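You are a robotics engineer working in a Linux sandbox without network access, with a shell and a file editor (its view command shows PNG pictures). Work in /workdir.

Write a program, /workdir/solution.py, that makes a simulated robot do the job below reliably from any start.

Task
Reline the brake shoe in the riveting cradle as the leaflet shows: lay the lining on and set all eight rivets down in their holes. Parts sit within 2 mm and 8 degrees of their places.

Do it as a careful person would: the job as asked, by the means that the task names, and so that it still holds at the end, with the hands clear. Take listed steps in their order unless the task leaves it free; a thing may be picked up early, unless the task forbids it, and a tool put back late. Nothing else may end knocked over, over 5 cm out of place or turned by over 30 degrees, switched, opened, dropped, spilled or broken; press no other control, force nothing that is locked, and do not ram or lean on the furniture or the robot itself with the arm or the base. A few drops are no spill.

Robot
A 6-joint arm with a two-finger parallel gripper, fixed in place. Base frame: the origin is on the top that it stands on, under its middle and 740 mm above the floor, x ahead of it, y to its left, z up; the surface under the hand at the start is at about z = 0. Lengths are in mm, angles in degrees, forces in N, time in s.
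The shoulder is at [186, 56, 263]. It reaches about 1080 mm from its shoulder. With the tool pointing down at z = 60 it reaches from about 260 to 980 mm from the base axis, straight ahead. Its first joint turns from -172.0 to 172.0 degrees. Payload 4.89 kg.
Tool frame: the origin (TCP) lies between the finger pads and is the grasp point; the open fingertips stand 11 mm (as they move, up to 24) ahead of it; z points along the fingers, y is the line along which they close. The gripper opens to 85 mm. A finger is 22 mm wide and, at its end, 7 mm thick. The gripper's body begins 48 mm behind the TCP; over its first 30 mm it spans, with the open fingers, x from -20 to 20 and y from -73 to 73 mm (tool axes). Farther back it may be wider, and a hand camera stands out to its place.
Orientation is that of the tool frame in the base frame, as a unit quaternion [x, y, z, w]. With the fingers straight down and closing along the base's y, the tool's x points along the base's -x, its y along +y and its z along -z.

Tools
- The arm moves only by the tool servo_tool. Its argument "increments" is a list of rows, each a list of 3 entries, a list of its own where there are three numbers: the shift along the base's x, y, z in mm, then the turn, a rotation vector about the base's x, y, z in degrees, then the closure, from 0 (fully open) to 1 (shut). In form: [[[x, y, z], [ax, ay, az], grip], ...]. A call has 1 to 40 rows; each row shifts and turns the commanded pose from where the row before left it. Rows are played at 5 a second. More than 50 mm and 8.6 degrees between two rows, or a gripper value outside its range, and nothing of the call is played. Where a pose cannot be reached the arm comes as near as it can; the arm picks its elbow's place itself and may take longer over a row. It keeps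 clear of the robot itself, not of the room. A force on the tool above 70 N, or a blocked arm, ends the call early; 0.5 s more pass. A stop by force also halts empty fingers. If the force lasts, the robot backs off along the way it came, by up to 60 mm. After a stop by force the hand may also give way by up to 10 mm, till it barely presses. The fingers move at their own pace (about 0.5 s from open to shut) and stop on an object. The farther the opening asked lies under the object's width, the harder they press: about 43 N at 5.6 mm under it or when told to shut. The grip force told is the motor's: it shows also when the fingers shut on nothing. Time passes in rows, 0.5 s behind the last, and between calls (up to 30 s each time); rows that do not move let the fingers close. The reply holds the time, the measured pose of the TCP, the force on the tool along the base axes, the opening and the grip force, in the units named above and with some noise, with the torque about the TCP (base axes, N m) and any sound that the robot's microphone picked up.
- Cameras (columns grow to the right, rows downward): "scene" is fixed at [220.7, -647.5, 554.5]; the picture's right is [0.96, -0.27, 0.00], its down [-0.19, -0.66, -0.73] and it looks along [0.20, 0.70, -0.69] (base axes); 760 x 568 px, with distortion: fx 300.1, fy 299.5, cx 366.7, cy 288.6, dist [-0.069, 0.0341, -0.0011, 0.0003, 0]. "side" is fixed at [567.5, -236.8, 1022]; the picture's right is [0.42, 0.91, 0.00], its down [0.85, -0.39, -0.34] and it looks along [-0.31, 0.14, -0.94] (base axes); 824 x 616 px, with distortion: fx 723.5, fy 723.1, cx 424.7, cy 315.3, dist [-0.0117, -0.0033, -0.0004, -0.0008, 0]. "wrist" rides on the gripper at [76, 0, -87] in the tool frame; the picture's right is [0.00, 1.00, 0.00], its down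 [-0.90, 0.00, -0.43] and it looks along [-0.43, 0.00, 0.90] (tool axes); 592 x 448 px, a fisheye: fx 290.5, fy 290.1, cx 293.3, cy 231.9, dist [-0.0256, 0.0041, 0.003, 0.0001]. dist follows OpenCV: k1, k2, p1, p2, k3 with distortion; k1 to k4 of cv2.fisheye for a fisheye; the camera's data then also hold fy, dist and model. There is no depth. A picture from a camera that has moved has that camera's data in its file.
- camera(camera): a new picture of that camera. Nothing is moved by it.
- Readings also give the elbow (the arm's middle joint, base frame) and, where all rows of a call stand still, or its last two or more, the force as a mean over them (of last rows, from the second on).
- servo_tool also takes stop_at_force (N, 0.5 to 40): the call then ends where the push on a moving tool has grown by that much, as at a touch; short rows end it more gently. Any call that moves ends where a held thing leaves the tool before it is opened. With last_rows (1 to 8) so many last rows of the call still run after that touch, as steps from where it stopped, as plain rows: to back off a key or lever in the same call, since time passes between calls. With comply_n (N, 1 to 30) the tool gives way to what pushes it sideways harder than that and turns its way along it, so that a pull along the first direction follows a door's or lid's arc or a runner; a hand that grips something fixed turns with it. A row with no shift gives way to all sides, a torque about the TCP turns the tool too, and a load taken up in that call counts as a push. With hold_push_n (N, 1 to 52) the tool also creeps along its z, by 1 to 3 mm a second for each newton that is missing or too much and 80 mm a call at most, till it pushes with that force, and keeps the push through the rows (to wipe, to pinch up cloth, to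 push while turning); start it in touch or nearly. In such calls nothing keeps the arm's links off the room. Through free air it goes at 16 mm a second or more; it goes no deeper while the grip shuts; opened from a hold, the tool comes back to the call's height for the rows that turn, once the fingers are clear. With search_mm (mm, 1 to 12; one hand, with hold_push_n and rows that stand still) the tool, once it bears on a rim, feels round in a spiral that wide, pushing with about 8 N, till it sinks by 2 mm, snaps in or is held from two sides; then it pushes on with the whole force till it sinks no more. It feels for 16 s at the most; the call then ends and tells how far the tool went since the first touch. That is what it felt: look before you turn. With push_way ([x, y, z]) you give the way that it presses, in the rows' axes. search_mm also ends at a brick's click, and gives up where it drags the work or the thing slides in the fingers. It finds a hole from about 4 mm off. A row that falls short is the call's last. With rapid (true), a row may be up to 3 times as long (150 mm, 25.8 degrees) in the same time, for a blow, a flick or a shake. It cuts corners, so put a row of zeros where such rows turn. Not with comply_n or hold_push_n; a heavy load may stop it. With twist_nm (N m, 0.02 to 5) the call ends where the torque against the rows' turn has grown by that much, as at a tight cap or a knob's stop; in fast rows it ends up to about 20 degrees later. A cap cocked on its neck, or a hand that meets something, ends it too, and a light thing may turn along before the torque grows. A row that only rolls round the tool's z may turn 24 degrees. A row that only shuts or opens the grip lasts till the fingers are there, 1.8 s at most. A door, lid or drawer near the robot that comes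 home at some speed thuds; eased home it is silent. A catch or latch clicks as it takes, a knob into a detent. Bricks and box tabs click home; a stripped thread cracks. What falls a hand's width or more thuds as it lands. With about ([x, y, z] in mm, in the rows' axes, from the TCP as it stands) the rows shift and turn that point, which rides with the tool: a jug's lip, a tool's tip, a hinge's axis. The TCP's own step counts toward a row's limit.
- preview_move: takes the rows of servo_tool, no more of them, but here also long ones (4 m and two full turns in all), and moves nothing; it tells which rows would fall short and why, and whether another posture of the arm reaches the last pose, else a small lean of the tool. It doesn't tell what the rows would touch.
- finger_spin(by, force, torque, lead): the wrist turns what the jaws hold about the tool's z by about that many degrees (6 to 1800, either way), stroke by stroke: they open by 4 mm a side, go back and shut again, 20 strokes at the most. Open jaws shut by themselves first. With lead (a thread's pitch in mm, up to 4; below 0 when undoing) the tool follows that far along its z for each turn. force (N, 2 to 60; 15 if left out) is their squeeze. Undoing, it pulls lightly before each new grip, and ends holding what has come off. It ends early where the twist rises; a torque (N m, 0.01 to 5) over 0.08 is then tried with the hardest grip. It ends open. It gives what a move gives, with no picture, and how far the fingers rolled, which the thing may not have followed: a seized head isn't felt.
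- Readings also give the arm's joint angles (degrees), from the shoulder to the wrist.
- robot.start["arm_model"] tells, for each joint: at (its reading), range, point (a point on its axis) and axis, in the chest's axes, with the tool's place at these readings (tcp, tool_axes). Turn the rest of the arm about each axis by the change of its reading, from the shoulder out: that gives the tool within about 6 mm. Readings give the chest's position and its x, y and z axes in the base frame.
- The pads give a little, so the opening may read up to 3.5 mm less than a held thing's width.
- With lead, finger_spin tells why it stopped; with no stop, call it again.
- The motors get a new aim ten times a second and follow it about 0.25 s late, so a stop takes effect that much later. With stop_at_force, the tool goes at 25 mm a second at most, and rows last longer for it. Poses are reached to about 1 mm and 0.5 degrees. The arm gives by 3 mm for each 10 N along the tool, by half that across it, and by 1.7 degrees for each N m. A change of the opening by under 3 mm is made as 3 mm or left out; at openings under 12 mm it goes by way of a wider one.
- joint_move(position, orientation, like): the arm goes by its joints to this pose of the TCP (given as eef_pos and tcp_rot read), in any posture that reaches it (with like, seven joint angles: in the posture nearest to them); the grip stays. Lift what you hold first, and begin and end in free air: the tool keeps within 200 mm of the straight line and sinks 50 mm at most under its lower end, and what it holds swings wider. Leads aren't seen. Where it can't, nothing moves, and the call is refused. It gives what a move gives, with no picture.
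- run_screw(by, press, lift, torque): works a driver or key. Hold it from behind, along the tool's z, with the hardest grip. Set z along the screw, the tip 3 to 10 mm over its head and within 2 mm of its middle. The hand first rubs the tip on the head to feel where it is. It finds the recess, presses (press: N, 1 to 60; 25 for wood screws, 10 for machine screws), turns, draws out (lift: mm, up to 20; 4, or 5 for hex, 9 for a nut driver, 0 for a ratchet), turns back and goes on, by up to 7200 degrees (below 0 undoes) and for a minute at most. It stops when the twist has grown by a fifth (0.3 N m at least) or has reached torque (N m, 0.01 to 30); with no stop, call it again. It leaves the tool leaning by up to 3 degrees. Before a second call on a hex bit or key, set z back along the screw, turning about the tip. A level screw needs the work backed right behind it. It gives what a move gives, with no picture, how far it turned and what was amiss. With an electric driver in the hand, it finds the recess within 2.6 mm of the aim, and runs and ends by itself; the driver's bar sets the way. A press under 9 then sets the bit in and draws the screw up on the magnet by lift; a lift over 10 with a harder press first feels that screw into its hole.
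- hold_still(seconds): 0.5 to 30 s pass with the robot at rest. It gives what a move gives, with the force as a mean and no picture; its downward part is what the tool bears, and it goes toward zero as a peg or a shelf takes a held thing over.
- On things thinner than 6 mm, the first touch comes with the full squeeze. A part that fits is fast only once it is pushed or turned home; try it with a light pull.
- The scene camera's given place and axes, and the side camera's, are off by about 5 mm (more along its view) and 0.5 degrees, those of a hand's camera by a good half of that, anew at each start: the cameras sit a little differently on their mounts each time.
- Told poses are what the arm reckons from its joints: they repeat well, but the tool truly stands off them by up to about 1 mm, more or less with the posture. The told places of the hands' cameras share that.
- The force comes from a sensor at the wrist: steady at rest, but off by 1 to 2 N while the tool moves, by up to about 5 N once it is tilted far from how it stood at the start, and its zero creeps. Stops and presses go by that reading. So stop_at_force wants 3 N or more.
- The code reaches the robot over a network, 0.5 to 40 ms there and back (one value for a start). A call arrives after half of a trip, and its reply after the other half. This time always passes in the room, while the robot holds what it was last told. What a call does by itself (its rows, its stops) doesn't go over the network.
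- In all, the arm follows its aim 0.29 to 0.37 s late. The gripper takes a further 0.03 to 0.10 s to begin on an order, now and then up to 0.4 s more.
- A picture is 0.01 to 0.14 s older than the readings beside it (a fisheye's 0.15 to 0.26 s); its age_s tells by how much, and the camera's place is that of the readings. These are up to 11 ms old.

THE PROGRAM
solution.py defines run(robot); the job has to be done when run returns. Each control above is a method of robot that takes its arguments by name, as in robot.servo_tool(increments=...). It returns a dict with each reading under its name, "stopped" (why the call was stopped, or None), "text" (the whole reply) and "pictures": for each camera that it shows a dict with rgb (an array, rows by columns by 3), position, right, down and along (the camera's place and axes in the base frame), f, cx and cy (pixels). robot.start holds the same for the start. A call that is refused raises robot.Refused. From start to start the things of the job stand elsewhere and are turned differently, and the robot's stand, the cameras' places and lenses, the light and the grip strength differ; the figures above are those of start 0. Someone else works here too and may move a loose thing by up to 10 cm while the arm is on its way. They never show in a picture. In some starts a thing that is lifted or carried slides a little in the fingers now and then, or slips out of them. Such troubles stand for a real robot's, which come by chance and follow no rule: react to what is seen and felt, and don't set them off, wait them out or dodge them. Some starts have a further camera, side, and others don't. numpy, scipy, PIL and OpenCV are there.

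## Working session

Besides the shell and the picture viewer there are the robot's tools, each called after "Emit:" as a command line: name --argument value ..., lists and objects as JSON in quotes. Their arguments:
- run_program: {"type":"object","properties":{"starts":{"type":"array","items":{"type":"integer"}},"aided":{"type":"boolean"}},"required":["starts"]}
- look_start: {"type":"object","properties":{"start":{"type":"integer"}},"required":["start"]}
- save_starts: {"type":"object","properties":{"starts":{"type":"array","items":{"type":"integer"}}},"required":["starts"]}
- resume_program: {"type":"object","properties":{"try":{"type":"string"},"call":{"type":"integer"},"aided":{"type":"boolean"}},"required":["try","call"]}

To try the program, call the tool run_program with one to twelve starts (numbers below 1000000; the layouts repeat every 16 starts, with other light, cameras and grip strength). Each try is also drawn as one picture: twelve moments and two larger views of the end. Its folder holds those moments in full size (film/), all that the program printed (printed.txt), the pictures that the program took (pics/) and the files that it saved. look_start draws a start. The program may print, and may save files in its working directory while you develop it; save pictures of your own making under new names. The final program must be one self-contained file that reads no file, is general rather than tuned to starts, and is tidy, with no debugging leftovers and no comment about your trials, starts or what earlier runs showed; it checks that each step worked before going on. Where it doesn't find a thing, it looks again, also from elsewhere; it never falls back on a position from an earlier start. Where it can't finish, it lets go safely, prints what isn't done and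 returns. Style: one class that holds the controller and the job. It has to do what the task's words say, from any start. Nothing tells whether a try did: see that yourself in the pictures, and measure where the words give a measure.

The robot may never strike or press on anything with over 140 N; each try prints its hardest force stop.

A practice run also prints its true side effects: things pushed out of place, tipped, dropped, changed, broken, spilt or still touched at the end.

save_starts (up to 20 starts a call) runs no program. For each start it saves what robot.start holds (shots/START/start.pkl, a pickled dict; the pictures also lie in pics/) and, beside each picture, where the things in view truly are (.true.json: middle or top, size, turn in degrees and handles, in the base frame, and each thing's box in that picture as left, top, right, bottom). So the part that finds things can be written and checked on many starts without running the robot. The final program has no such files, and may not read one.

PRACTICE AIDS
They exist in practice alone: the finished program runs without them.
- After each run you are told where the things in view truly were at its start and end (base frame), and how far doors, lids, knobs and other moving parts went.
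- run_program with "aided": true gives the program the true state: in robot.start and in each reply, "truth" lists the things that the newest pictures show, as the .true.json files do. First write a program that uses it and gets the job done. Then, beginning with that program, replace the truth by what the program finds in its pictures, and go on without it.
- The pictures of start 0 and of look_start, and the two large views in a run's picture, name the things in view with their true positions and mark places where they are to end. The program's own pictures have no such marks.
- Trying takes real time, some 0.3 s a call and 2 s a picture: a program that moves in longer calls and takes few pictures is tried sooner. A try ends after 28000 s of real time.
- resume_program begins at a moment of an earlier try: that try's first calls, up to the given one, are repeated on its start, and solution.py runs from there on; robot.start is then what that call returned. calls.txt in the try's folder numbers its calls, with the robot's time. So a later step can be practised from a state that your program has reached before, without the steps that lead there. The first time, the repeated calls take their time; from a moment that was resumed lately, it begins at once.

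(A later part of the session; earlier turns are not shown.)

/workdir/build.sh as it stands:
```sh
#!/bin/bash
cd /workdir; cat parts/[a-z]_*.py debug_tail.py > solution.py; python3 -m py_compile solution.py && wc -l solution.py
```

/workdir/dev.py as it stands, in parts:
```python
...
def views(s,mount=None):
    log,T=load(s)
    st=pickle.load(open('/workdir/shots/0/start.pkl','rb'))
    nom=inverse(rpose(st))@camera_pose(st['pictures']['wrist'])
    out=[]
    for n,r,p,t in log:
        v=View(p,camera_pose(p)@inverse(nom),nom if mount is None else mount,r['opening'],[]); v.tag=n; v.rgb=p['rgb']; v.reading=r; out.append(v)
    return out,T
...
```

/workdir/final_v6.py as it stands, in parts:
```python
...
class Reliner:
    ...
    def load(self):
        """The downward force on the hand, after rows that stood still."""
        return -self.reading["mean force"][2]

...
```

View /workdir/v/a.png

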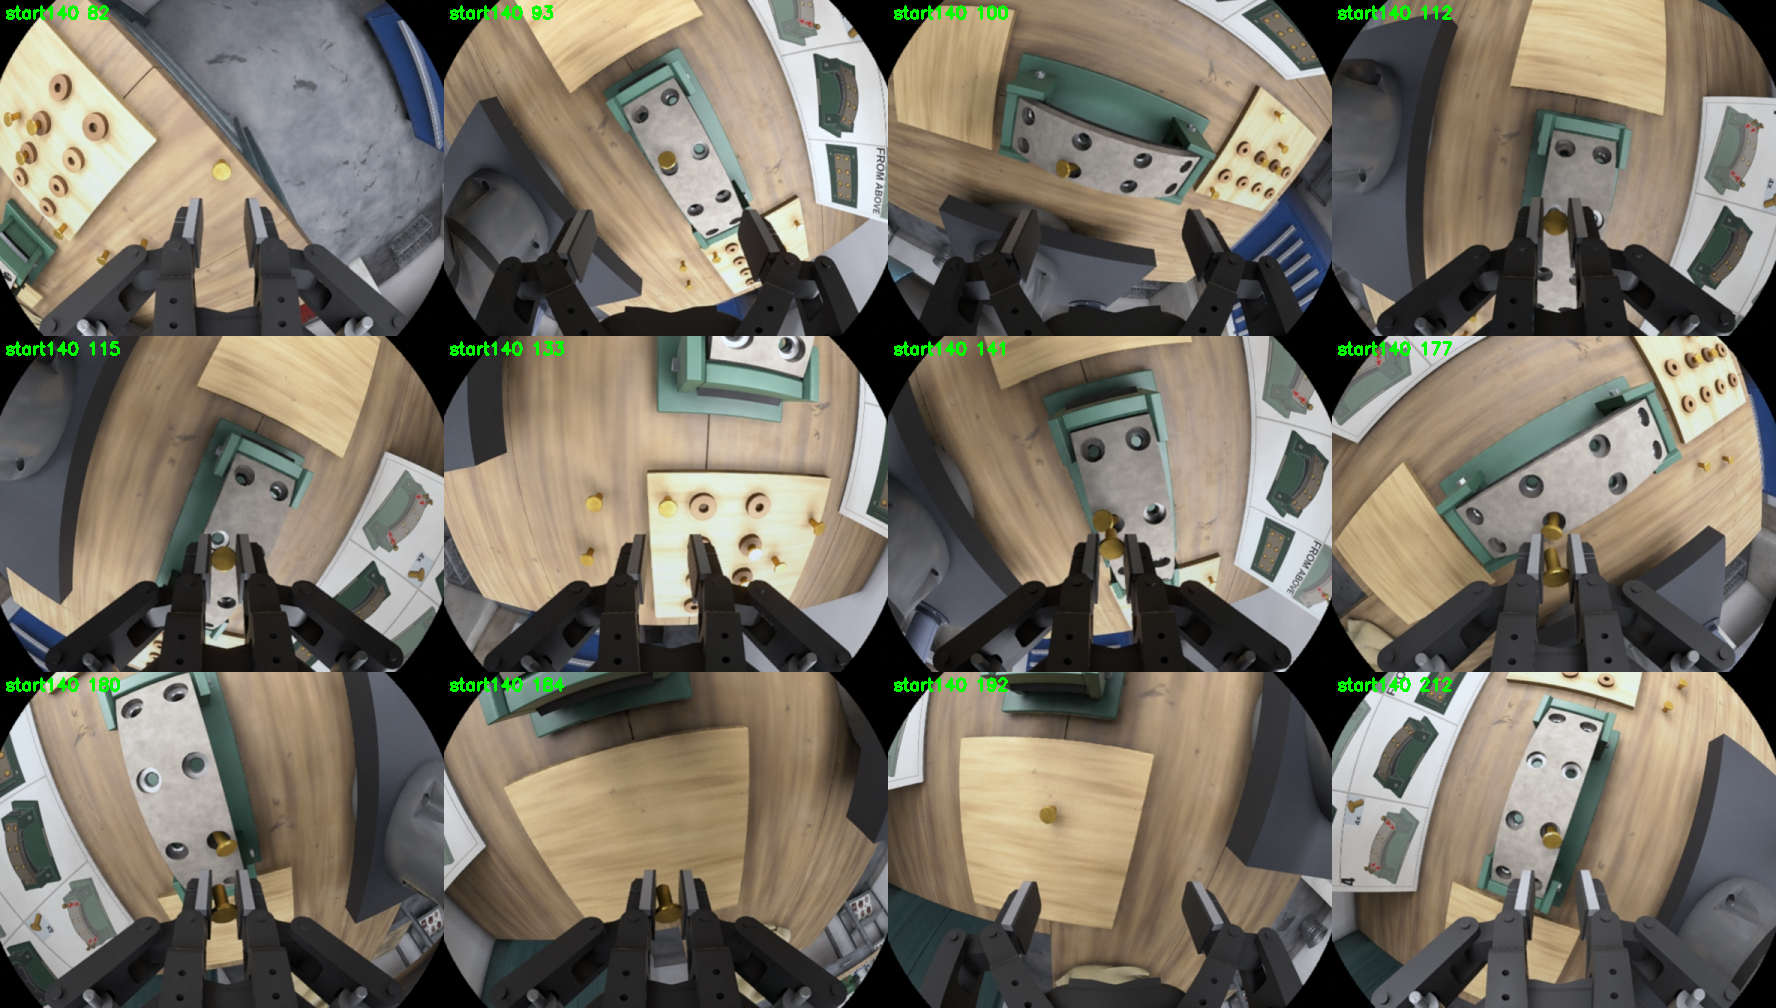

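```bash
cd /workdir; cat parts/n_look.py; cat debug_tail.py; ls runs/060_start140
```

```text
    # ------------------------------------------------------------ looking

    def screens(self):
        """What may hide a rivet: the robot's base plate, and the cradle with the lining on it."""
        if not self.lining_laid:
            return []
        return [base_plate()] + cradle_solids(self.cradle) + arch_solids(self.lining, LINING_RADIUS)

    def look(self):
        picture = self.robot.camera(camera="wrist")["pictures"]["wrist"]
        hand = camera_pose(picture) @ inverse(self.told_mount)
        return View(picture, hand, self.mount, self.reading["opening"], self.screens())

    def look_at(self, target, eyes, yaw=None):
        """A view of the target from one of these places, the earlier ones preferred."""
        outward = unit((target - SHOULDER) * (1, 1, 0))
        places = [(rank + out / 15 + up / 15, eye + out * outward + up * UP)
                  for rank, eye in enumerate(eyes) for out, up in ((0, 0), (40, 0), (80, 30))]
        turns = [hand_pose((0, 0, 0), spin + (yaw or 0), lean)
                 for spin in range(0, 360, 20) for lean in (0, 12, 24, -12, -24)]
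        poses, costs = [], []
        for (cost, eye), pose in product(places, turns):
            sight = unit(target - eye) @ pose[:3, :3]
            aside = np.degrees(np.arccos(np.clip(sight @ BEST_SIGHT, -1, 1)))
            if aside < 22:
                poses.append(shift(*eye - pose[:3, :3] @ self.mount[:3, 3]) @ pose)
                askew = 0 if yaw is None else abs(wrap(heading(-pose[:3, 0]) - yaw)) / 5
                costs.append(cost + aside / 8 + askew)
        poses = np.array(poses)
        costs = np.where(self.room(poses, self.bulk()) > 15, costs, np.inf)
        self.travel(poses[:, None], costs)
        return self.look()

    def look_down(self, places, height, openings=()):
        """Views from above these places of the cradle's frame; those out of reach are left out."""
        views, yaw = [], heading(self.cradle[:3, 1])
        for index, (along, across) in enumerate(places):
            eye = carry(self.cradle, (along, across, height - SHOE_CROWN))
            target = carry(self.cradle, (along, across + height / 8, -SHOE_CROWN))
            if openings:
                self.opening = openings[index]
            with suppress(Trouble):
                views.append(self.look_at(target, [eye], yaw))
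        return views

    def look_around(self, point, distance, count=2):
        """Views of a point from well-separated directions, past the cradle where that can be."""
        views = []
        for _ in range(count):
            ways = [(turn(z=spin) @ turn(y=slant))[:3, 2]
                    for slant in (20, 35) for spin in range(0, 360, 60)] + [UP]
            ways = [way for way in ways if all(
                way @ unit(view.camera[:3, 3] - point) < 0.88 for view in views)]
            ways = [way for way in ways if not hidden(point, point + way, self.screens())] or ways
            ways.sort(key=lambda way: -way @ unit(carry(self.aim, self.mount[:3, 3]) - point))
            with suppress(Trouble):
                views.append(self.look_at(point, [point + distance * way for way in ways]))
        return views

    def calibrate(self, views):
        """Find how the camera sits on the hand from where the views show the finger pads."""
        sights = []
        for view in map(copy, views):
            view.hand, view.free = np.eye(4), view.lens
            sights.append((view, pad_outline(view.opening)))
        error = best_nudge(sights[-3:], np.eye(4), (9, 9, 9, 0, 0, 0), 1.0)
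        error, support = fit(sights, error, (3, 3, 3, 0.2, 0.2, 0.2))
        note("pads", support, error[:3, 3])
        if support < 0.4:
            raise Trouble("the finger pads are not made out")
        self.mount = inverse(error) @ self.mount
        for view in views:
            view.remount(self.mount)

    def find_cradle(self):
        """Look from high up, from one side after another, till the cradle shows."""
        views = []
        for bearing in (0, 35, -35, 70, -70):
            pose = turn(z=bearing) @ hand_pose((400, 0, 380), 0)
            with suppress(Trouble):
                self.travel([[pose]], [[0.0], [np.inf]])
                views.append(self.look())
                cradle, match = locate(views, cradle_pattern(), np.array([250.0, 0.0]), 520)
                note("cradle", match)
                if match > 0.7:
                    if cradle[:2, 1] @ (cradle[:2, 3] - SHOULDER[:2]) < 0:
                        cradle = cradle @ turn(z=180)
                    self.cradle = cradle @ shift(z=SHOE_CROWN)
                    return views
        raise Trouble("the cradle is not found")

    def fit_cradle(self, views, span):
        """Place the cradle anew, taking it to be off by so many mm at most."""
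        sights = [(view, cradle_outline()) for view in views]
        guess = best_nudge(sights, self.cradle, (span, span, 0, 0, 0, span / 2), 1.5)
        cradle, support = fit(sights, guess, (2, 2, 1, 0, 0, 1))
        note("cradle fit", support, cradle[:3, 3], heading(cradle[:3, 0]))
        if support < 0.4:
            raise Trouble("the cradle is not made out")
        self.cradle = cradle

    def map_bench(self, views):
        """Place the leaflet and the boards."""
        centre = self.cradle[:3, 3]
        leaflet, match = locate(views, leaflet_pattern(), centre, 350, 360)
        note("leaflet", match)
        if match < 0.6:
            raise Trouble("the leaflet is not found")
        sights = [(view, leaflet_outline()) for view in views]
        fitted, support = fit(sights, leaflet @ shift(y=3), (4, 4, 0, 0, 0, 2), (8, 6, 4, 3, 2))
        note("leaflet fit", support, difference(leaflet, fitted))
        self.leaflet, self.boards = fitted if support > 0.5 else leaflet, []
        for half, bushes in ((RIVET_BOARD_HALF, BUSHES), (LINING_BOARD_HALF, ())):
            board, match = locate(views, board_pattern(half, bushes), centre, 420,
                                  360 if bushes else 180, [known[0] for known in self.boards])
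            note("board", match, board[:2, 3])
            if match > 0.6:
                outline = rigid_outline(rectangle(*half, BOARD_TOP))
                sights = [(view, outline) for view in best_views(views, board[:3, 3], 3)]
                board = fit(sights, board, (4, 4, 0, 0, 0, 3), (6, 4, 3, 2))[0]
                self.boards.append((board, half, bushes))

    def take_stock(self):
        """See anew where the leaflet, the boards and the cradle with its lining stand."""
        views = self.look_down(((250, -20), (0, -20), (-250, -20)), 340)
        self.map_bench(views)
        cradle = locate(views, cradle_pattern(), self.cradle[:3, 3], 250)[0] @ shift(z=SHOE_CROWN)
        cradle = cradle @ turn(z=180 * (cradle[:3, 0] @ self.cradle[:3, 0] < 0))
        laid = inverse(self.cradle) @ self.lining
        sights = [(view, lining_outline()) for view in views]
        guess = best_nudge(sights, cradle @ laid, (8, 8, 0, 0, 0, 4), 2.0)
        lining, support = fit(sights, guess, (2, 2, 0, 0, 0, 1))
        move, spin = map(np.linalg.norm, difference(self.lining, lining))
        note("stock", support, move, spin)
        self.lining_laid = support > 0.45
        if not self.lining_laid:
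            raise Trouble("the lining is no longer seen on the shoe")
        if move > 5 or spin > 1.5:
            self.cradle, self.lining = lining @ inverse(laid), lining
        self.upset = False

    def grounds_at(self, point):
        """The heights of what a rivet can rest on near this place."""
        tops = [(board, half, BOARD_TOP) for board, half, _ in self.boards]
        tops.append((self.cradle, CRADLE_BASE[:2], CRADLE_BASE[2]))
        for pose, half, top in tops:
            beyond = (np.abs(carry(inverse(pose), point)[:2]) - half).max()
            if beyond < 10:
                return [top] if beyond < -10 else [0.0, top]
        return [0.0]

    def can_rest(self, pose):
        """Whether a rivet can have this pose; only in the lining may its head be sunk."""
        ends = carry(pose, [(0, 0, -HEAD_THICK / 2), (0, 0, -RIVET_LENGTH)])
        head, tip = self.distance(ends)
        return (max(head, tip) if ends[0, 2] > 60 else head) > -2 and ends[1, 2] > -3

    def note_rivets(self, views, centre, reach, close):
        """Replace what is known of the loose rivets in a square by what the views show there.

        Close views also show rivets that lean on something or lie on the cradle.
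        """
        def inside(point):
            return np.abs(point[:2] - centre[:2]).max() < reach and best_views(views, point)

        def on_bench(point):
            along, across, _ = carry(inverse(self.leaflet), point)
            in_cradle = np.abs(carry(inverse(self.cradle), point)[:2]) < (108, 33)
            return across < (0 if abs(along) < LEAFLET_HALF[0] else 190) and not in_cradle.all()

        def judged(new):
            """The better of a find and what was known there; None for one that isn't credible."""
            place = new.pose[:3, 3]
            centred = close and np.linalg.norm((place - centre)[:2]) < 40
            dubious = centred and new.score < DUBIOUS_RIVET and not self.lap
            if dubious or not self.can_rest(new.pose):
                return None
            new.sure = centred or new.score > FAIR_RIVET and (close or new.pose[2, 2] > 0.9)
            for old in known:
                if np.linalg.norm(old.pose[:3, 3] - place) < 5:
                    new.misses = old.misses
                    return old if old.sure and not new.sure else new
            return new

        known, self.rivets = self.rivets, []
        for index in np.flatnonzero(self.seated):
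            views = without_rivet(views, self.hole(index) @ shift(z=-2))
        found = [rivet_near(views, spot, self.grounds_at(spot))
                 for spot in filter(on_bench, brass_spots(views, centre, reach))]
        if close and len(views) > 1:
            rest = views
            for rivet in sift_rivets(views, found):
                rest = without_rivet(rest, rivet.pose) if rivet.score > FAIR_RIVET else rest
            points = [point for point in brass_bulks(rest, centre, reach)
                      if -7 < self.distance(point[None])[0] < 22
                      and len(best_views(rest, point)) > 1]
            leaning = [rivet_anyhow(best_views(rest, point), point, self.can_rest)
                       for point in points[:3]]
            found += [(pose, 0.9 * score) for pose, score in leaning]
        found = [rivet for rivet in map(judged, sift_rivets(views, found)) if rivet]
        self.rivets = found + [old for old in known if not inside(old.pose[:3, 3]) and all(
            np.linalg.norm(old.pose[:3, 3] - new.pose[:3, 3]) > 12 for new in found)]
        note("rivets", [(round(r.score, 2), r.pose[:3, 3].round().astype(int).tolist(),
                         round(r.pose[2, 2], 1)) for r in found])

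    def survey_rivets(self, variant):
        """Search the whole bench for loose rivets; each variant looks from other places."""
        self.opening = FULL_OPENING
        near, far = ((-85, 10), (20, -110), (-130, 60))[variant % 3]
        alongs = np.array([-290, -150, -30, 90, 200, 300, 400]) - 35 * (variant % 3)
        views = self.look_down(list(zip(alongs, cycle((near, far)))), 290)
        if len(views) < 3:
            raise Trouble("the bench cannot be looked over")
        self.map_bench(views)
        self.note_rivets(views, self.cradle[:3, 3], 540, False)

    def search_on(self):
        """Look for more rivets: twice over the whole bench, then closely, a part at a time."""
        self.lap, step = divmod(self.searches, len(SEARCH_PLACES) + 2)
        self.searches += 1
        if self.lap > 2:
            raise Trouble("no further rivet is found")
        if step < 2:
            self.survey_rivets(2 * self.lap + step)
        else:
            along, across = SEARCH_PLACES[step - 2]
            self.search_near(carry(self.cradle, (along - 40 * self.lap, across, 0)))

    def search_near(self, point):
        """Look closely round a place, and note the rivets that are loose or seated there."""
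        along, across, _ = np.abs(carry(inverse(self.cradle), point))
        on_cradle = along < 115 and across < 45 and point[2] > 45
        self.opening = FULL_OPENING
        views = self.look_around(np.r_[point[:2], 90 if on_cradle else 15], 210, 3)
        if along < 200 and across < 130:
            for index in range(len(HOLES)):
                state = self.hole_state(index, views)
                self.seated[index] = state == "seated" if state else self.seated[index]
        self.note_rivets(views, point, 130, True)


import pickle as _pickle, time as _time, traceback as _tb
_LOG=open('notes.txt','w'); _REP=open('replies.txt','w'); _VIEWS=[]; _ME=[]; _N=[0]
def _f(x):
    if isinstance(x,np.ndarray): return '['+' '.join('%.1f'%v for v in x.ravel())+']'
    if isinstance(x,(float,np.floating)): return '%.2f'%x
    if isinstance(x,(list,tuple)): return '('+' '.join(_f(v) for v in x)+')'
    return str(x)
def note(*a):
    print('%.0fs c%d #%d'%(_ME[0].reading['time_s'],_N[0],len(_VIEWS)-1),*map(_f,a),file=_LOG,flush=True)
class _Spy:
    def __init__(self,robot): self._r=robot; self.start=robot.start; self.Refused=robot.Refused
    def __getattr__(self,name):
        fn=getattr(self._r,name)
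        def call(**k):
            _N[0]+=1
            try: r=fn(**k)
            except self._r.Refused as e:
                print('c%d'%_N[0],name,'REFUSED',e,file=_REP,flush=True); raise
            rows=k.get('increments',[])
            print('c%d'%_N[0],name,len(rows),_f(np.sum([x[0] for x in rows],0)) if rows else '',{a:b for a,b in k.items() if a!='increments'},'|',r['text'].replace('\n',' ; ')[:900],file=_REP,flush=True)
            if name=='camera':
                picture=r['pictures']['wrist']; me=_ME[0]
                _VIEWS.append((picture,camera_pose(picture)@inverse(me.told_mount),me.reading['opening'],me.reading['time_s'],r.get('truth')))
            return r
        return call
_play=Reliner.play
def _play2(self,*a,**k):
    try: return _play(self,*a,**k)
    finally:
        if self.reading['stopped']: note('stopped:',self.reading['stopped'][:70],'| open',self.reading['opening'],'at',self.reading['eef_pos'])
Reliner.play=_play2
_tinit=Trouble.__init__
def _tinit2(self,*a): _tinit(self,*a); note('TROUBLE',*a)
Trouble.__init__=_tinit2
def run(robot):
    me=Reliner(_Spy(robot)); _ME.append(me)
    try: me.run()
    except Exception: note(_tb.format_exc()); print(_tb.format_exc()[-600:])
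    finally:
        note('cpu',_time.process_time())
        _pickle.dump((_VIEWS,me.mount,me.cradle,me.lining,me.leaflet,me.boards),open('views.pkl','wb'))
def note_truth(view,expected,seen):
    T=_VIEWS[-1][4]
    if T:
        t=min([t for t in T if t['name'].endswith('rivet')],key=lambda t:np.linalg.norm(np.array(t['centre'])-view.hand[:3,3]))
        c=carry(inverse(view.hand),t['centre']); note('   true slide',c-carry(expected,(0,0,-10.5)),'err',carry(seen,(0,0,-10.5))-c)
calls.txt
film
film.png
pics
printed.txt
solution.py
```

```bash
cd /workdir; ./build.sh
```

```text
2037 solution.py
```

Emit:
run_program --starts '[140,146,147]'

```text
start 140: the program ran to its end; ended at 933 s after 459 calls; force stops 0; side effects: none; picture: runs/061_start140/film.png
truly, at the start (base frame, mm): new brake lining middle [295.0, 185.0, 32.0], turned -90.0 degrees; brass rivet middle [179.0, -344.0, 10.0], turned 88.0 degrees; brass rivet middle [391.0, -350.0, 22.0], turned 92.0 degrees; brass rivet middle [198.0, -278.0, 10.0], turned -95.0 degrees; brass rivet middle [353.0, -327.0, 22.0], turned -89.0 degrees; brass rivet middle [197.0, -477.0, 10.0], turned -114.0 degrees; brass rivet middle [354.0, -373.0, 22.0], turned -89.0 degrees; brass rivet middle [265.0, -277.0, 22.0], turned -92.0 degrees; brass rivet middle [429.0, -300.0, 22.0], turned -13.0 degrees; rivet board middle [348.0, -350.0, 10.0], turned -89.0 degrees
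truly, at the end (base frame, mm): new brake lining middle [309.0, -75.0, 89.0], turned -90.0 degrees; brass rivet middle [325.0, -1.0, 76.0], turned 57.0 degrees; brass rivet middle [294.0, -1.0, 76.0], turned 150.0 degrees; brass rivet middle [325.0, -149.0, 76.0], turned -10.0 degrees; brass rivet middle [294.0, -100.0, 92.0], turned -53.0 degrees; brass rivet middle [294.0, -49.0, 92.0], turned -82.0 degrees; brass rivet middle [294.0, -149.0, 76.0], turned -81.0 degrees; brass rivet middle [325.0, -49.0, 92.0], turned -55.0 degrees; brass rivet middle [325.0, -100.0, 92.0], turned -36.0 degrees; riveting cradle middle [310.0, -75.0, 49.0], turned -90.0 degrees; relining leaflet middle [582.0, -84.0, 133.0], turned -90.0 degrees; rivet board middle [348.0, -350.0, 10.0], turned -89.0 degrees; lining board middle [315.0, 185.0, 6.0], turned -90.0 degrees

start 146: the program ran to its end; ended at 387 s after 240 calls; force stops 0; side effects: none; picture: runs/061_start146/film.png
truly, at the start (base frame, mm): new brake lining middle [302.0, 198.0, 32.0], turned -88.0 degrees; brass rivet middle [212.0, -173.0, 10.0], turned -43.0 degrees; brass rivet middle [419.0, -26.0, 10.0], turned -26.0 degrees; brass rivet middle [169.0, -348.0, 10.0], turned -131.0 degrees; brass rivet middle [328.0, -327.0, 22.0], turned -86.0 degrees; brass rivet middle [258.0, -469.0, 10.0], turned -105.0 degrees; brass rivet middle [332.0, -373.0, 22.0], turned -86.0 degrees; brass rivet middle [238.0, -395.0, 22.0], turned 20.0 degrees; brass rivet middle [393.0, -188.0, 10.0], turned -117.0 degrees; rivet board middle [325.0, -351.0, 10.0], turned -86.0 degrees; relining leaflet middle [560.0, -48.0, 133.0], turned -90.0 degrees
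truly, at the end (base frame, mm): new brake lining middle [309.0, -75.0, 89.0], turned -90.0 degrees; brass rivet middle [294.0, -100.0, 92.0], turned -37.0 degrees; brass rivet middle [325.0, -49.0, 92.0], turned -33.0 degrees; brass rivet middle [325.0, -1.0, 76.0], turned -53.0 degrees; brass rivet middle [325.0, -100.0, 92.0], turned -79.0 degrees; brass rivet middle [325.0, -149.0, 76.0], turned -127.0 degrees; brass rivet middle [294.0, -1.0, 76.0], turned -75.0 degrees; brass rivet middle [294.0, -149.0, 76.0], turned -31.0 degrees; brass rivet middle [294.0, -49.0, 92.0], turned -79.0 degrees; riveting cradle middle [310.0, -75.0, 49.0], turned -90.0 degrees; relining leaflet middle [560.0, -48.0, 133.0], turned -90.0 degrees; rivet board middle [325.0, -351.0, 10.0], turned -86.0 degrees; lining board middle [322.0, 198.0, 6.0], turned -88.0 degrees

start 147: the program ran to its end; ended at 331 s after 216 calls; force stops 0; side effects: none; picture: runs/061_start147/film.png
truly, at the start (base frame, mm): new brake lining middle [293.0, 307.0, 32.0], turned -98.0 degrees; brass rivet middle [256.0, -127.0, 6.0], turned 170.0 degrees; brass rivet middle [392.0, 155.0, 10.0], turned -168.0 degrees; brass rivet middle [224.0, -53.0, 10.0], turned 32.0 degrees; brass rivet middle [332.0, -217.0, 22.0], turned -90.0 degrees; brass rivet middle [168.0, -317.0, 10.0], turned 104.0 degrees; brass rivet middle [332.0, -263.0, 22.0], turned -90.0 degrees; brass rivet middle [252.0, -345.0, 10.0], turned -135.0 degrees; brass rivet middle [409.0, -174.0, 22.0], turned 101.0 degrees; relining leaflet middle [552.0, 62.0, 133.0], turned -89.0 degrees; riveting cradle middle [310.0, 25.0, 49.0], turned -90.0 degrees; rivet board middle [327.0, -240.0,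 10.0], turned -90.0 degrees
truly, at the end (base frame, mm): new brake lining middle [311.0, 25.0, 89.0], turned -90.0 degrees; brass rivet middle [295.0, 99.0, 77.0], turned -149.0 degrees; brass rivet middle [326.0, 50.0, 92.0], turned 169.0 degrees; brass rivet middle [295.0, -1.0, 92.0], turned 99.0 degrees; brass rivet middle [326.0, 99.0, 77.0], turned -30.0 degrees; brass rivet middle [326.0, -49.0, 76.0], turned 96.0 degrees; brass rivet middle [295.0, -49.0, 76.0], turned -78.0 degrees; brass rivet middle [295.0, 50.0, 92.0], turned -143.0 degrees; brass rivet middle [326.0, -1.0, 92.0], turned 101.0 degrees; riveting cradle middle [310.0, 25.0, 49.0], turned -90.0 degrees; relining leaflet middle [552.0, 62.0, 133.0], turned -89.0 degrees; rivet board middle [327.0, -240.0, 10.0], turned -90.0 degrees; lining board middle [312.0, 304.0, 6.0], turned -98.0 degrees
```

```bash
cd /workdir; cp final_v6.py solution.py; cut -c1-190 runs/061_start140/notes.txt | sed -n 15,200p
```

```text
48s c29 #6 in hand [0.6 0.0 0.2] [0.0 0.4 -0.2]
52s c31 #6 stopped: stopped in row 9: the force on the tool changed by as much as was aske | open 56.10 at (309.50 -75.10 125.70)
52s c31 #6 push 0 left 5.33
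56s c32 #6 stopped: stopped in row 3: it sank and bears again, or is held from two sides;  | open 56.10 at (309.70 -74.40 119.90)
56s c32 #6 push 1 left -0.47
65s c40 #8 lining 0.93 [310.0 -74.1 109.1]
65s c40 #8 lining 0.93 [310.1 -74.9 109.4]
65s c40 #8 lining off [-0.9 1.1 -0.1 -0.1 0.0 0.1] [-0.1 1.2 0.2 0.1 -0.3 0.1]
72s c43 #9 flip
98s c63 #15 leaflet 1.00
98s c63 #15 leaflet fit 0.98 ([3.2 -0.0 0.0] [0.0 0.0 -0.2])
98s c63 #15 board 0.96 [344.9 -351.0]
98s c63 #15 board 1.00 [312.9 181.0]
98s c63 #15 rivets ((0.89 (197 -278 21) 1.00) (0.88 (196 -477 21) 1.00) (0.86 (178 -344 21) 1.00) (0.80 (263 -277 33) 1.00) (0.68 (390 -350 33) 1.00) (0.72 (428 -300 33) 1.00) (0.68 (351 -32
98s c63 #15 flip
118s c67 #15 pick [195.9 -477.2 21.0] cost 6.49 lean 0.00 hold 0.00 [-89.8 40.3 89.1 -50.5 -90.0 -49.8] False 25.00
118s c68 #16 match 0.92 [1.3 0.1 0.0] False False
125s c72 #16 load 0.33
130s c75 #17 held 0.69 [0.3 0.1 0.2] [-0.7 2.3 0.0] cost 2.74 lean 9.13 [-35.0 2.4 133.3 -39.0 -97.4 -40.4]
130s c75 #17 set 0 depth 16.00 lining [-0.2 -0.1 -0.4]
134s c77 #17 push 0 left -0.10
137s c80 #18 seat 0 seated (0.58 1.00 1.00 0.00)
142s c82 #18 pick [263.2 -277.0 33.0] cost 2.66 lean 0.00 hold 0.00 [-76.7 23.3 117.4 -39.2 -90.0 3.3] False 25.00
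142s c83 #19 match 0.91 [1.2 -0.4 0.0] False False
150s c87 #19 load 0.25
154s c90 #20 held 0.62 [-0.5 0.0 -0.3] [0.1 1.2 -0.0] cost 2.60 lean 9.13 [-30.3 7.2 128.1 -40.0 -97.9 19.3]
154s c90 #20 set 1 depth 16.00 lining [-0.8 -1.1 -0.2]
157s c92 #20 push 0 left 0.43
160s c95 #21 seat 1 seated (0.57 1.00 1.00 0.00)
165s c97 #21 pick [196.7 -278.3 21.0] cost 3.26 lean 0.00 hold 0.00 [-89.4 21.4 123.6 -35.0 -90.0 30.6] False 25.00
165s c98 #22 match 0.88 [0.4 0.5 0.0] False False
173s c102 #22 load 0.05
175s c104 #22 TROUBLE a part slipped out of the fingers
175s c104 #22 stopped: stopped in row 7: the held thing left the tool; the commanded pose is  | open 0.00 at (259.80 -201.40 139.50)
183s c113 #25 rivets ((0.79 (179 -343 21) 1.00) (0.70 (263 -208 0) -1.00) (0.68 (351 -327 33) 1.00))
189s c115 #25 pick [351.3 -326.5 33.0] cost 2.36 lean 0.00 hold 0.00 [-66.1 33.1 100.4 -46.6 -90.0 163.9] False 25.00
189s c116 #26 match 0.81 [0.9 -0.1 0.0] False False
197s c120 #26 load 0.37
200s c123 #27 held 0.66 [0.8 0.2 0.6] [0.2 1.7 0.0] cost 2.22 lean 8.87 [-61.2 11.3 127.6 -48.9 -85.7 138.5]
200s c123 #27 set 2 depth 16.00 lining [-1.5 -0.3 -0.2]
203s c125 #27 push 0 left -0.09
207s c128 #28 seat 2 seated (0.57 1.00 1.00 0.00)
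210s c130 #28 pick [427.6 -299.7 33.0] cost 2.49 lean 0.00 hold 0.00 [-55.6 37.0 93.2 -49.8 -90.0 124.4] False 25.00
210s c131 #29 match 0.89 [0.4 0.4 0.0] False False
218s c135 #29 load 0.21
220s c138 #30 held 0.65 [0.2 0.0 0.2] [-0.6 -0.1 -0.0] cost 2.26 lean 8.87 [-55.2 14.6 122.9 -49.8 -84.9 139.4]
220s c138 #30 set 3 depth 16.00 lining [-1.4 -0.4 -0.1]
224s c140 #30 push 0 left 0.19
227s c143 #31 seat 3 seated (0.54 1.00 1.00 0.00)
231s c145 #31 pick [389.7 -349.8 33.0] cost 6.90 lean 0.00 hold 0.00 [-62.9 37.6 92.0 -50.4 -90.0 117.1] False 25.00
231s c146 #32 match 0.84 [0.3 0.7 0.0] False False
238s c150 #32 load 0.48
243s c153 #33 held 0.57 [0.2 0.1 0.1] [-0.2 1.1 -0.0] cost 6.52 lean 27.23 [1.6 15.6 129.6 -35.5 -117.2 121.7]
243s c153 #33 set 4 depth 16.00 lining [-1.6 -0.8 -0.3]
247s c155 #33 push 0 left 0.11
250s c158 #34 seat 4 seated (0.57 1.00 1.00 0.00)
256s c160 #34 pick [178.6 -342.7 21.0] cost 7.10 lean 0.00 hold 0.00 [-92.6 26.7 114.4 -38.9 -90.0 87.4] False 25.00
256s c161 #35 match 0.94 [-0.1 -1.0 0.0] False False
264s c165 #35 load -0.11
266s c167 #35 TROUBLE a part slipped out of the fingers
266s c167 #35 stopped: stopped in row 4: the held thing left the tool; the commanded pose is  | open 0.00 at (199.00 -329.10 122.60)
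272s c176 #38 rivets ((0.77 (263 -208 0) -1.00) (0.66 (177 -392 0) -1.00))
294s c178 #38 pick [177.5 -392.3 0.0] cost 0.37 lean 0.00 hold 180.00 [-92.2 32.7 104.8 -42.5 -90.0 165.8] True 15.00
294s c179 #39 match 0.63 [0.9 -0.4 0.0] False False
302s c183 #39 load 0.32
316s c187 #40 held 0.57 [0.9 -0.1 0.8] [0.1 -19.9 0.0] cost 54.96 lean 60.17 [54.4 53.4 108.6 -54.0 -142.1 -9.6]
319s c190 #41 held 0.49 [-1.0 -0.0 -0.6] [-0.0 -0.2 -0.0] cost 48.62 lean 41.60 [41.7 43.4 107.6 -54.6 -124.0 -25.7]
319s c190 #41 aside [289.2 202.5 50.4] 41.39 -0.50
326s c194 #41 TROUBLE a rivet had to be put down again
334s c203 #44 rivets ((0.77 (296 182 12) -1.00))
366s c205 #44 pick [296.0 182.1 12.0] cost 0.08 lean 0.00 hold 180.00 [10.6 19.2 125.0 -35.7 -90.0 -154.4] True 15.00
366s c206 #45 match 0.85 [-0.2 0.2 0.0] False False
373s c210 #45 load -0.07
378s c213 #46 held 0.58 [0.1 -0.1 0.3] [0.1 -20.1 0.0] cost 53.05 lean 59.95 [55.4 23.0 143.7 31.1 -135.5 -109.1]
381s c216 #47 held 0.54 [-0.4 -0.1 -0.2] [0.0 0.1 0.0] cost 48.65 lean 40.78 [35.4 8.8 143.9 10.0 -107.7 -138.5]
381s c216 #47 aside [273.5 226.0 50.5] 40.85 -0.50
388s c220 #47 TROUBLE a rivet had to be put down again
398s c229 #50 rivets ((0.80 (299 229 12) -1.00))
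427s c231 #50 pick [298.5 229.4 12.0] cost 0.25 lean 0.00 hold 180.00 [19.3 22.2 120.2 -37.6 -90.0 -70.7] True 15.00
427s c232 #51 match 0.67 [-0.4 0.9 0.0] False False
435s c236 #51 load -0.05
437s c239 #52 held 0.53 [-0.9 -0.1 -0.3] [0.1 -20.9 0.0] cost 60.19 lean 0.23 [11.0 20.8 126.1 -33.2 -90.2 -69.0]
441s c242 #53 held 0.50 [0.4 -0.0 0.2] [-5.0 -0.2 -0.0] cost 48.57 lean 39.69 [38.4 35.1 119.5 -36.9 -128.3 -85.7]
441s c242 #53 aside [289.7 161.3 50.5] 40.99 -0.50
448s c246 #53 TROUBLE a rivet had to be put down again
459s c255 #56 rivets ((0.74 (295 139 12) -1.00))
491s c257 #56 pick [294.6 139.0 12.0] cost 0.10 lean 0.00 hold 180.00 [0.4 15.4 131.1 -33.6 -90.0 -29.6] True 15.00
491s c258 #57 match 0.85 [0.8 -0.5 0.0] False False
498s c262 #57 load -0.06
504s c265 #58 held 0.62 [-0.3 0.0 0.0] [-5.0 -20.0 -0.0] cost 53.00 lean 60.07 [53.0 35.4 134.2 1.2 -149.4 -53.7]
507s c268 #59 held 0.61 [0.1 0.1 0.0] [-0.0 -0.0 -0.0] cost 48.49 lean 40.44 [50.2 25.2 126.8 -13.2 -128.1 -78.0]
507s c268 #59 aside [274.8 233.7 51.9] 40.38 -0.50
514s c272 #59 TROUBLE a rivet had to be put down again
522s c281 #62 rivets ((0.77 (297 230 12) -1.00))
552s c283 #62 pick [296.7 229.8 12.0] cost 0.29 lean 0.00 hold 180.00 [19.4 23.0 119.4 -37.6 -90.0 -145.6] True 15.00
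552s c284 #63 match 0.88 [-0.0 -0.1 0.0] False False
560s c288 #63 load 0.51
564s c291 #64 held 0.53 [-1.2 -0.0 -0.4] [-5.0 -29.9 0.0] cost 52.94 lean 60.17 [49.6 51.0 114.3 -45.1 -144.8 -99.5]
569s c294 #65 held 0.49 [-0.0 0.3 -0.0] [-0.1 0.1 -0.0] cost 46.93 lean 30.09 [28.6 32.6 118.0 -42.3 -117.5 -44.7]
569s c294 #65 aside [291.5 152.2 52.5] 30.19 -0.50
576s c298 #65 TROUBLE a rivet had to be put down again
586s c307 #68 rivets ((0.80 (295 137 12) -1.00))
614s c309 #68 pick [294.7 137.2 12.0] cost 0.08 lean 0.00 hold 180.00 [0.3 16.6 129.1 -34.2 -90.0 -164.7] True 15.00
614s c310 #69 match 0.83 [-0.6 0.2 0.0] False False
622s c314 #69 load -0.06
627s c317 #70 held 0.57 [-1.6 0.3 -0.7] [-5.0 -20.0 -0.0] cost 53.02 lean 60.07 [58.9 40.8 124.0 -13.6 -150.1 -137.1]
629s c320 #71 held 0.66 [0.4 0.2 0.2] [-5.1 -6.1 -0.0] cost 50.59 lean 51.49 [47.3 40.6 120.7 -31.3 -140.4 -132.0]
636s c323 #72 held 0.58 [0.2 -0.1 0.1] [0.1 0.1 0.0] cost 48.93 lean 33.49 [25.9 39.2 110.7 -54.9 -113.2 2.1]
636s c323 #72 aside [295.9 157.4 53.4] 33.60 -0.50
643s c327 #72 TROUBLE a rivet had to be put down again
653s c336 #75 rivets ((0.88 (294 137 12) -1.00))
685s c338 #75 pick [294.3 136.6 12.0] cost 0.30 lean 0.00 hold 180.00 [-1.1 15.8 130.7 -33.5 -90.0 88.9] True 15.00
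685s c339 #76 match 0.92 [-0.1 -0.3 0.0] False False
693s c343 #76 load 0.11
698s c346 #77 held 0.20 [-2.0 -0.2 -1.3] [4.6 -6.5 -0.0] cost 52.94 lean 60.17 [50.0 50.5 115.2 -45.2 -144.6 136.1]
698s c346 #77 aside [279.9 163.5 44.3] 60.17 -0.50
705s c350 #77 TROUBLE a rivet had to be put down again
715s c359 #80 rivets ((0.87 (287 143 20) 0.20))
721s c361 #80 pick [286.7 143.5 20.4] cost 32.54 lean 4.00 hold 73.50 [-3.9 17.5 131.4 -33.0 -86.5 60.3] False 25.00
721s c362 #81 match 0.92 [0.8 -0.5 0.0] False False
729s c366 #81 load 0.11
736s c369 #82 held 0.61 [0.6 -0.2 0.5] [-4.7 -0.5 1.1] cost 24.70 lean 46.27 [-57.0 34.3 128.3 -58.6 -66.8 -155.9]
736s c369 #82 set 5 depth 14.50 lining [-0.7 0.3 0.0]
739s c371 #82 push 0 left 0.35
743s c374 #83 seat 5 seated (0.54 1.00 1.00 0.00)
767s c376 #83 pick [262.8 -207.7 0.0] cost 4.13 lean 0.00 hold 180.00 [-73.6 20.3 126.3 -33.4 -90.0 -163.6] True 15.00
767s c377 #84 match 0.37 [0.1 0.9 0.0] False False
767s c377 #84 TROUBLE a rivet is not as it was seen
777s c386 #87 rivets ((0.73 (264 -208 0) -1.00))
793s c395 #90 rivets ((0.67 (353 -373 33) 1.00))
793s c395 #90 flip
812s c399 #90 pick [352.5 -372.7 33.0] cost 9.49 lean 0.00 hold 0.00 [-68.3 17.3 127.1 144.5 90.0 121.7] False 25.00
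812s c400 #91 match 0.64 [0.2 -0.2 0.0] False False
820s c404 #91 load 0.46
823s c407 #92 held 0.53 [0.9 -0.0 0.7] [0.3 2.0 0.0] cost 5.99 lean 26.97 [-72.1 -0.7 138.8 112.3 82.0 101.1]
823s c407 #92 set 6 depth 16.00 lining [-0.9 -0.5 -0.6]
826s c409 #92 push 0 left 0.59
829s c412 #93 seat 6 seated (0.56 1.00 1.00 0.00)
829s c412 #93 flip
862s c416 #93 pick [264.1 -208.3 0.0] cost 3.90 lean 0.00 hold 180.00 [-73.4 21.5 126.3 -32.2 -90.0 16.6] True 15.00
862s c417 #94 match 0.83 [-1.1 -0.9 0.0] False False
870s c421 #94 load 0.41
879s c424 #95 held 0.18 [-1.6 -0.2 -1.1] [4.8 -7.5 -0.0] cost 54.08 lean 60.17 [48.9 50.8 114.9 -43.9 -145.1 94.6]
879s c424 #95 aside [286.4 161.7 40.5] 60.17 -0.50
886s c428 #95 TROUBLE a rivet had to be put down again
886s c428 #95 back off [14.5 29.5 44.5] [14.5 29.5 44.5]
899s c438 #98 rivets ((0.87 (290 143 20) 0.20))
904s c440 #98 pick [289.5 143.4 20.4] cost 21.94 lean 6.00 hold 83.50 [7.9 16.5 130.6 -30.0 -95.2 60.6] False 25.00
904s c441 #99 match 0.88 [0.2 -0.2 0.0] False False
912s c445 #99 load -0.01
916s c448 #100 held 0.59 [0.7 -0.1 0.6] [0.1 -1.3 0.7] cost 16.39 lean 56.53 [-20.2 19.4 133.1 0.1 -141.5 56.3]
916s c448 #100 set 7 depth 15.25 lining [-1.5 -0.9 0.2]
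920s c450 #100 push 0 left -0.08
923s c453 #101 seat 7 seated (0.75 1.00 1.00 0.00)
933s c459 #103 seat 0 seated (0.70 1.00 1.00 0.00)
933s c459 #103 seat 1 seated (0.64 1.00 1.00 0.00)
933s c459 #103 seat 2 seated (0.70 1.00 1.00 0.00)
933s c459 #103 seat 3 seated (0.63 1.00 1.00 0.00)
933s c459 #103 seat 4 seated (0.80 1.00 1.00 0.00)
933s c459 #103 seat 5 seated (0.74 1.00 1.00 0.00)
933s c459 #103 seat 6 seated (0.79 1.00 1.00 0.00)
933s c459 #103 seat 7 seated (0.73 1.00 1.00 0.00)
933s c459 #103 cpu 310.14
```

```bash
cd /workdir; grep -n "def held_rivet" -A32 parts/*.py | cut -d- -f3- | cut -c1-130; grep -n "def pinches" -A36 parts/f_grips.py; grep -n "RIVET_LENGTH\b.*=\|HEAD_RADIUS.*=\|LYING_" parts/a_head.py; python3 - <<'E'
import pickle,cv2,numpy as np
src=open('/workdir/final_v6.py').read(); exec(src)
V,mount,*_=pickle.load(open('runs/061_start140/views.pkl','rb'))
ims=[]
for i in (39,40,41,52,53,77,95,80):
    im=np.ascontiguousarray(V[i][0]['rgb'][:,:,::-1]); c=im[200:380,205:385] if i not in (39,80) else im[130:310,205:385]
    c=cv2.resize(c,None,fx=2.2,fy=2.2,interpolation=cv2.INTER_CUBIC); cv2.putText(c,str(i),(5,20),0,.7,(0,255,0),2); ims.append(c)
cv2.imwrite('v/a.png',np.vstack([np.hstack(ims[:4]),np.hstack(ims[4:])]))
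E
```

```text
parts/e_rivets.py:160:def held_rivet(view, expected):
    """The pose in the tool frame of a rivet between the pads, and how well it matches.

    A view can't tell a slide along its line of sight, so only slides across that are tried.
    """
    head = carry(expected, (0, 0, -HEAD_THICK / 2))
    across = unit(np.cross((0, 1, 0), head - view.mount[:3, 3]) + (1, 0, 0))
    slides = sorted(np.arange(-10, 10.1, 0.5), key=abs)
    best, best_score = None, -1.0
    for tilt, roll in product((0, -6, 6, -12, 12, -20, 20, -30, 30), (0, -5, 5, -10, 10)):
        rest = shift(*head) @ turn(roll, tilt) @ shift(*-head) @ expected
        poses = view.hand @ np.array([shift(*slide * across) @ rest for slide in slides])
        unlikeliness = np.abs(slides) / 100 + np.hypot(tilt, roll) / 300
        scores = rivet_match([view], poses, "shine") - unlikeliness
        if scores.max() > best_score:
            best, best_score = poses[scores.argmax()], scores.max()
    axes = view.hand @ turn(y=-np.degrees(np.arcsin(across[2])))
    best = fit_rivet([view], best, axes, (1, 0.3, 0, 2, 3, 2))
    return inverse(view.hand) @ best, rivet_match([view], best[None], "shine")[0]


def hole_shows(view, hole):
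    """What a slanting view shows in a hole: "seated", "empty" or "other"; None if it can't tell.

    A seated head lies below the lining's face, so that the hole's far wall shows beyond it.
    """
    eye = carry(inverse(hole), view.camera[:3, 3])
    slant = np.hypot(*eye[:2]) / max(eye[2], 1)
    if not 0.33 < slant < 1.2 or np.linalg.norm(eye) > 280:
        return None
    sunk, far = np.array([SEAT_DEPTH * slant, 0, 0]), slice(8, 17)
    zones = (ring(3.5, 0, 8) + sunk / 2, ring(HEAD_RADIUS - 2)[far] + sunk,
             ring(HEAD_RADIUS + 0.1)[far] + sunk / 2, ring(COUNTERBORE + 2.3))
42:def pinches(rivet):
43-    """All ways in which the pads meet a rivet from opposite sides: poses, openings and costs.
44-
45-    Lengthwise, a pad has to reach past the middle of the shank's end, or it rides up the shank.
46-    """
47-    def contact(points, among, side):
48-        reach = np.where(among, side * points[..., 1], -99)
49-        touching = reach > reach.max(1, keepdims=True) - 0.6
50-        return (points * touching[..., None]).sum(1) / touching.sum(1, keepdims=True), touching
51-
52-    shank = [ring(SHANK_RADIUS, -depth, 12) for depth in range(6, 22, 3)]
53-    skin = np.vstack([ring(HEAD_RADIUS, -depth) for depth in (0, HEAD_THICK)] + shank)
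54-    leans = [(np.eye(4), 3)] + [(turn(*spin), 15) for lean in (12, 24, 36, 48)
55-                                for spin in ring(lean, 0, 12)[1:]]
56-    turns = np.array([turn(z=heading(rivet[:3, 2])) @ lean @ hand_pose((0, 0, 0), yaw)
57-                      for lean, step in leans for yaw in range(0, 360, step)])
58-    grasps, openings, costs = [], [], []
59-    for along, across, depth in product((-1.5, -10, -16), (0, -4, 4, -7, 7), (3.3, 4.5, 6)):
60-        tips = shift(*carry(rivet, (0, 0, along))) @ turns @ shift(across, 0, depth)
61-        points = carry(inverse(tips), carry(rivet, skin))
62-        margin = np.minimum(PAD_HALF_WIDTH - np.abs(points[..., 0]), -points[..., 2])
63-        (left, on_left), (right, on_right) = (contact(points, margin > 0, side) for side in (1, -1))
64-        high, low = (contact(points, margin > -1.5, side)[0][:, 1] for side in (1, -1))
65-        cover = np.minimum((margin * on_left).max(1), (margin * on_right).max(1))
66-        skew = np.degrees(np.arccos(np.clip(unit(left - right)[:, 1], -1, 1)))
67-        tips[:, :3, 3] += tips[:, :3, 1] * (high + low)[:, None] / 2
68-        rides_up = (high - low > 18) & (margin[:, -len(shank[-1]):].mean(1) < 0.5)
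69-        good = (cover > 1) & (skew < 35) & ~rides_up
70-        grasps.append(tips[good] @ shift(z=-fingertip(2 * HEAD_RADIUS)))
71-        openings.append(3 * np.ceil(np.maximum(high - low + 5, 14)[good] / 3))
72-        costs.append((skew / 4 + 5 * np.maximum(3 - cover, 0))[good])
73-    return map(np.concatenate, (grasps, openings, costs))
74-
75-
76-def lining_hold(tilt, angle, spin):
77-    """The lining in the tool frame, held across its arch with the fingertips clear of the shoe."""
78-    reach = LINING_THICK - 2 - PAD_HALF_WIDTH * abs(np.sin(np.radians(tilt)))
23:HEAD_RADIUS, HEAD_THICK, SHANK_RADIUS, RIVET_LENGTH = 8.0, 3.0, 4.0, 21.0
24:LYING_TILT, LYING_HEIGHT, SEAT_DEPTH = 77.5, 8.4, 4.4
```

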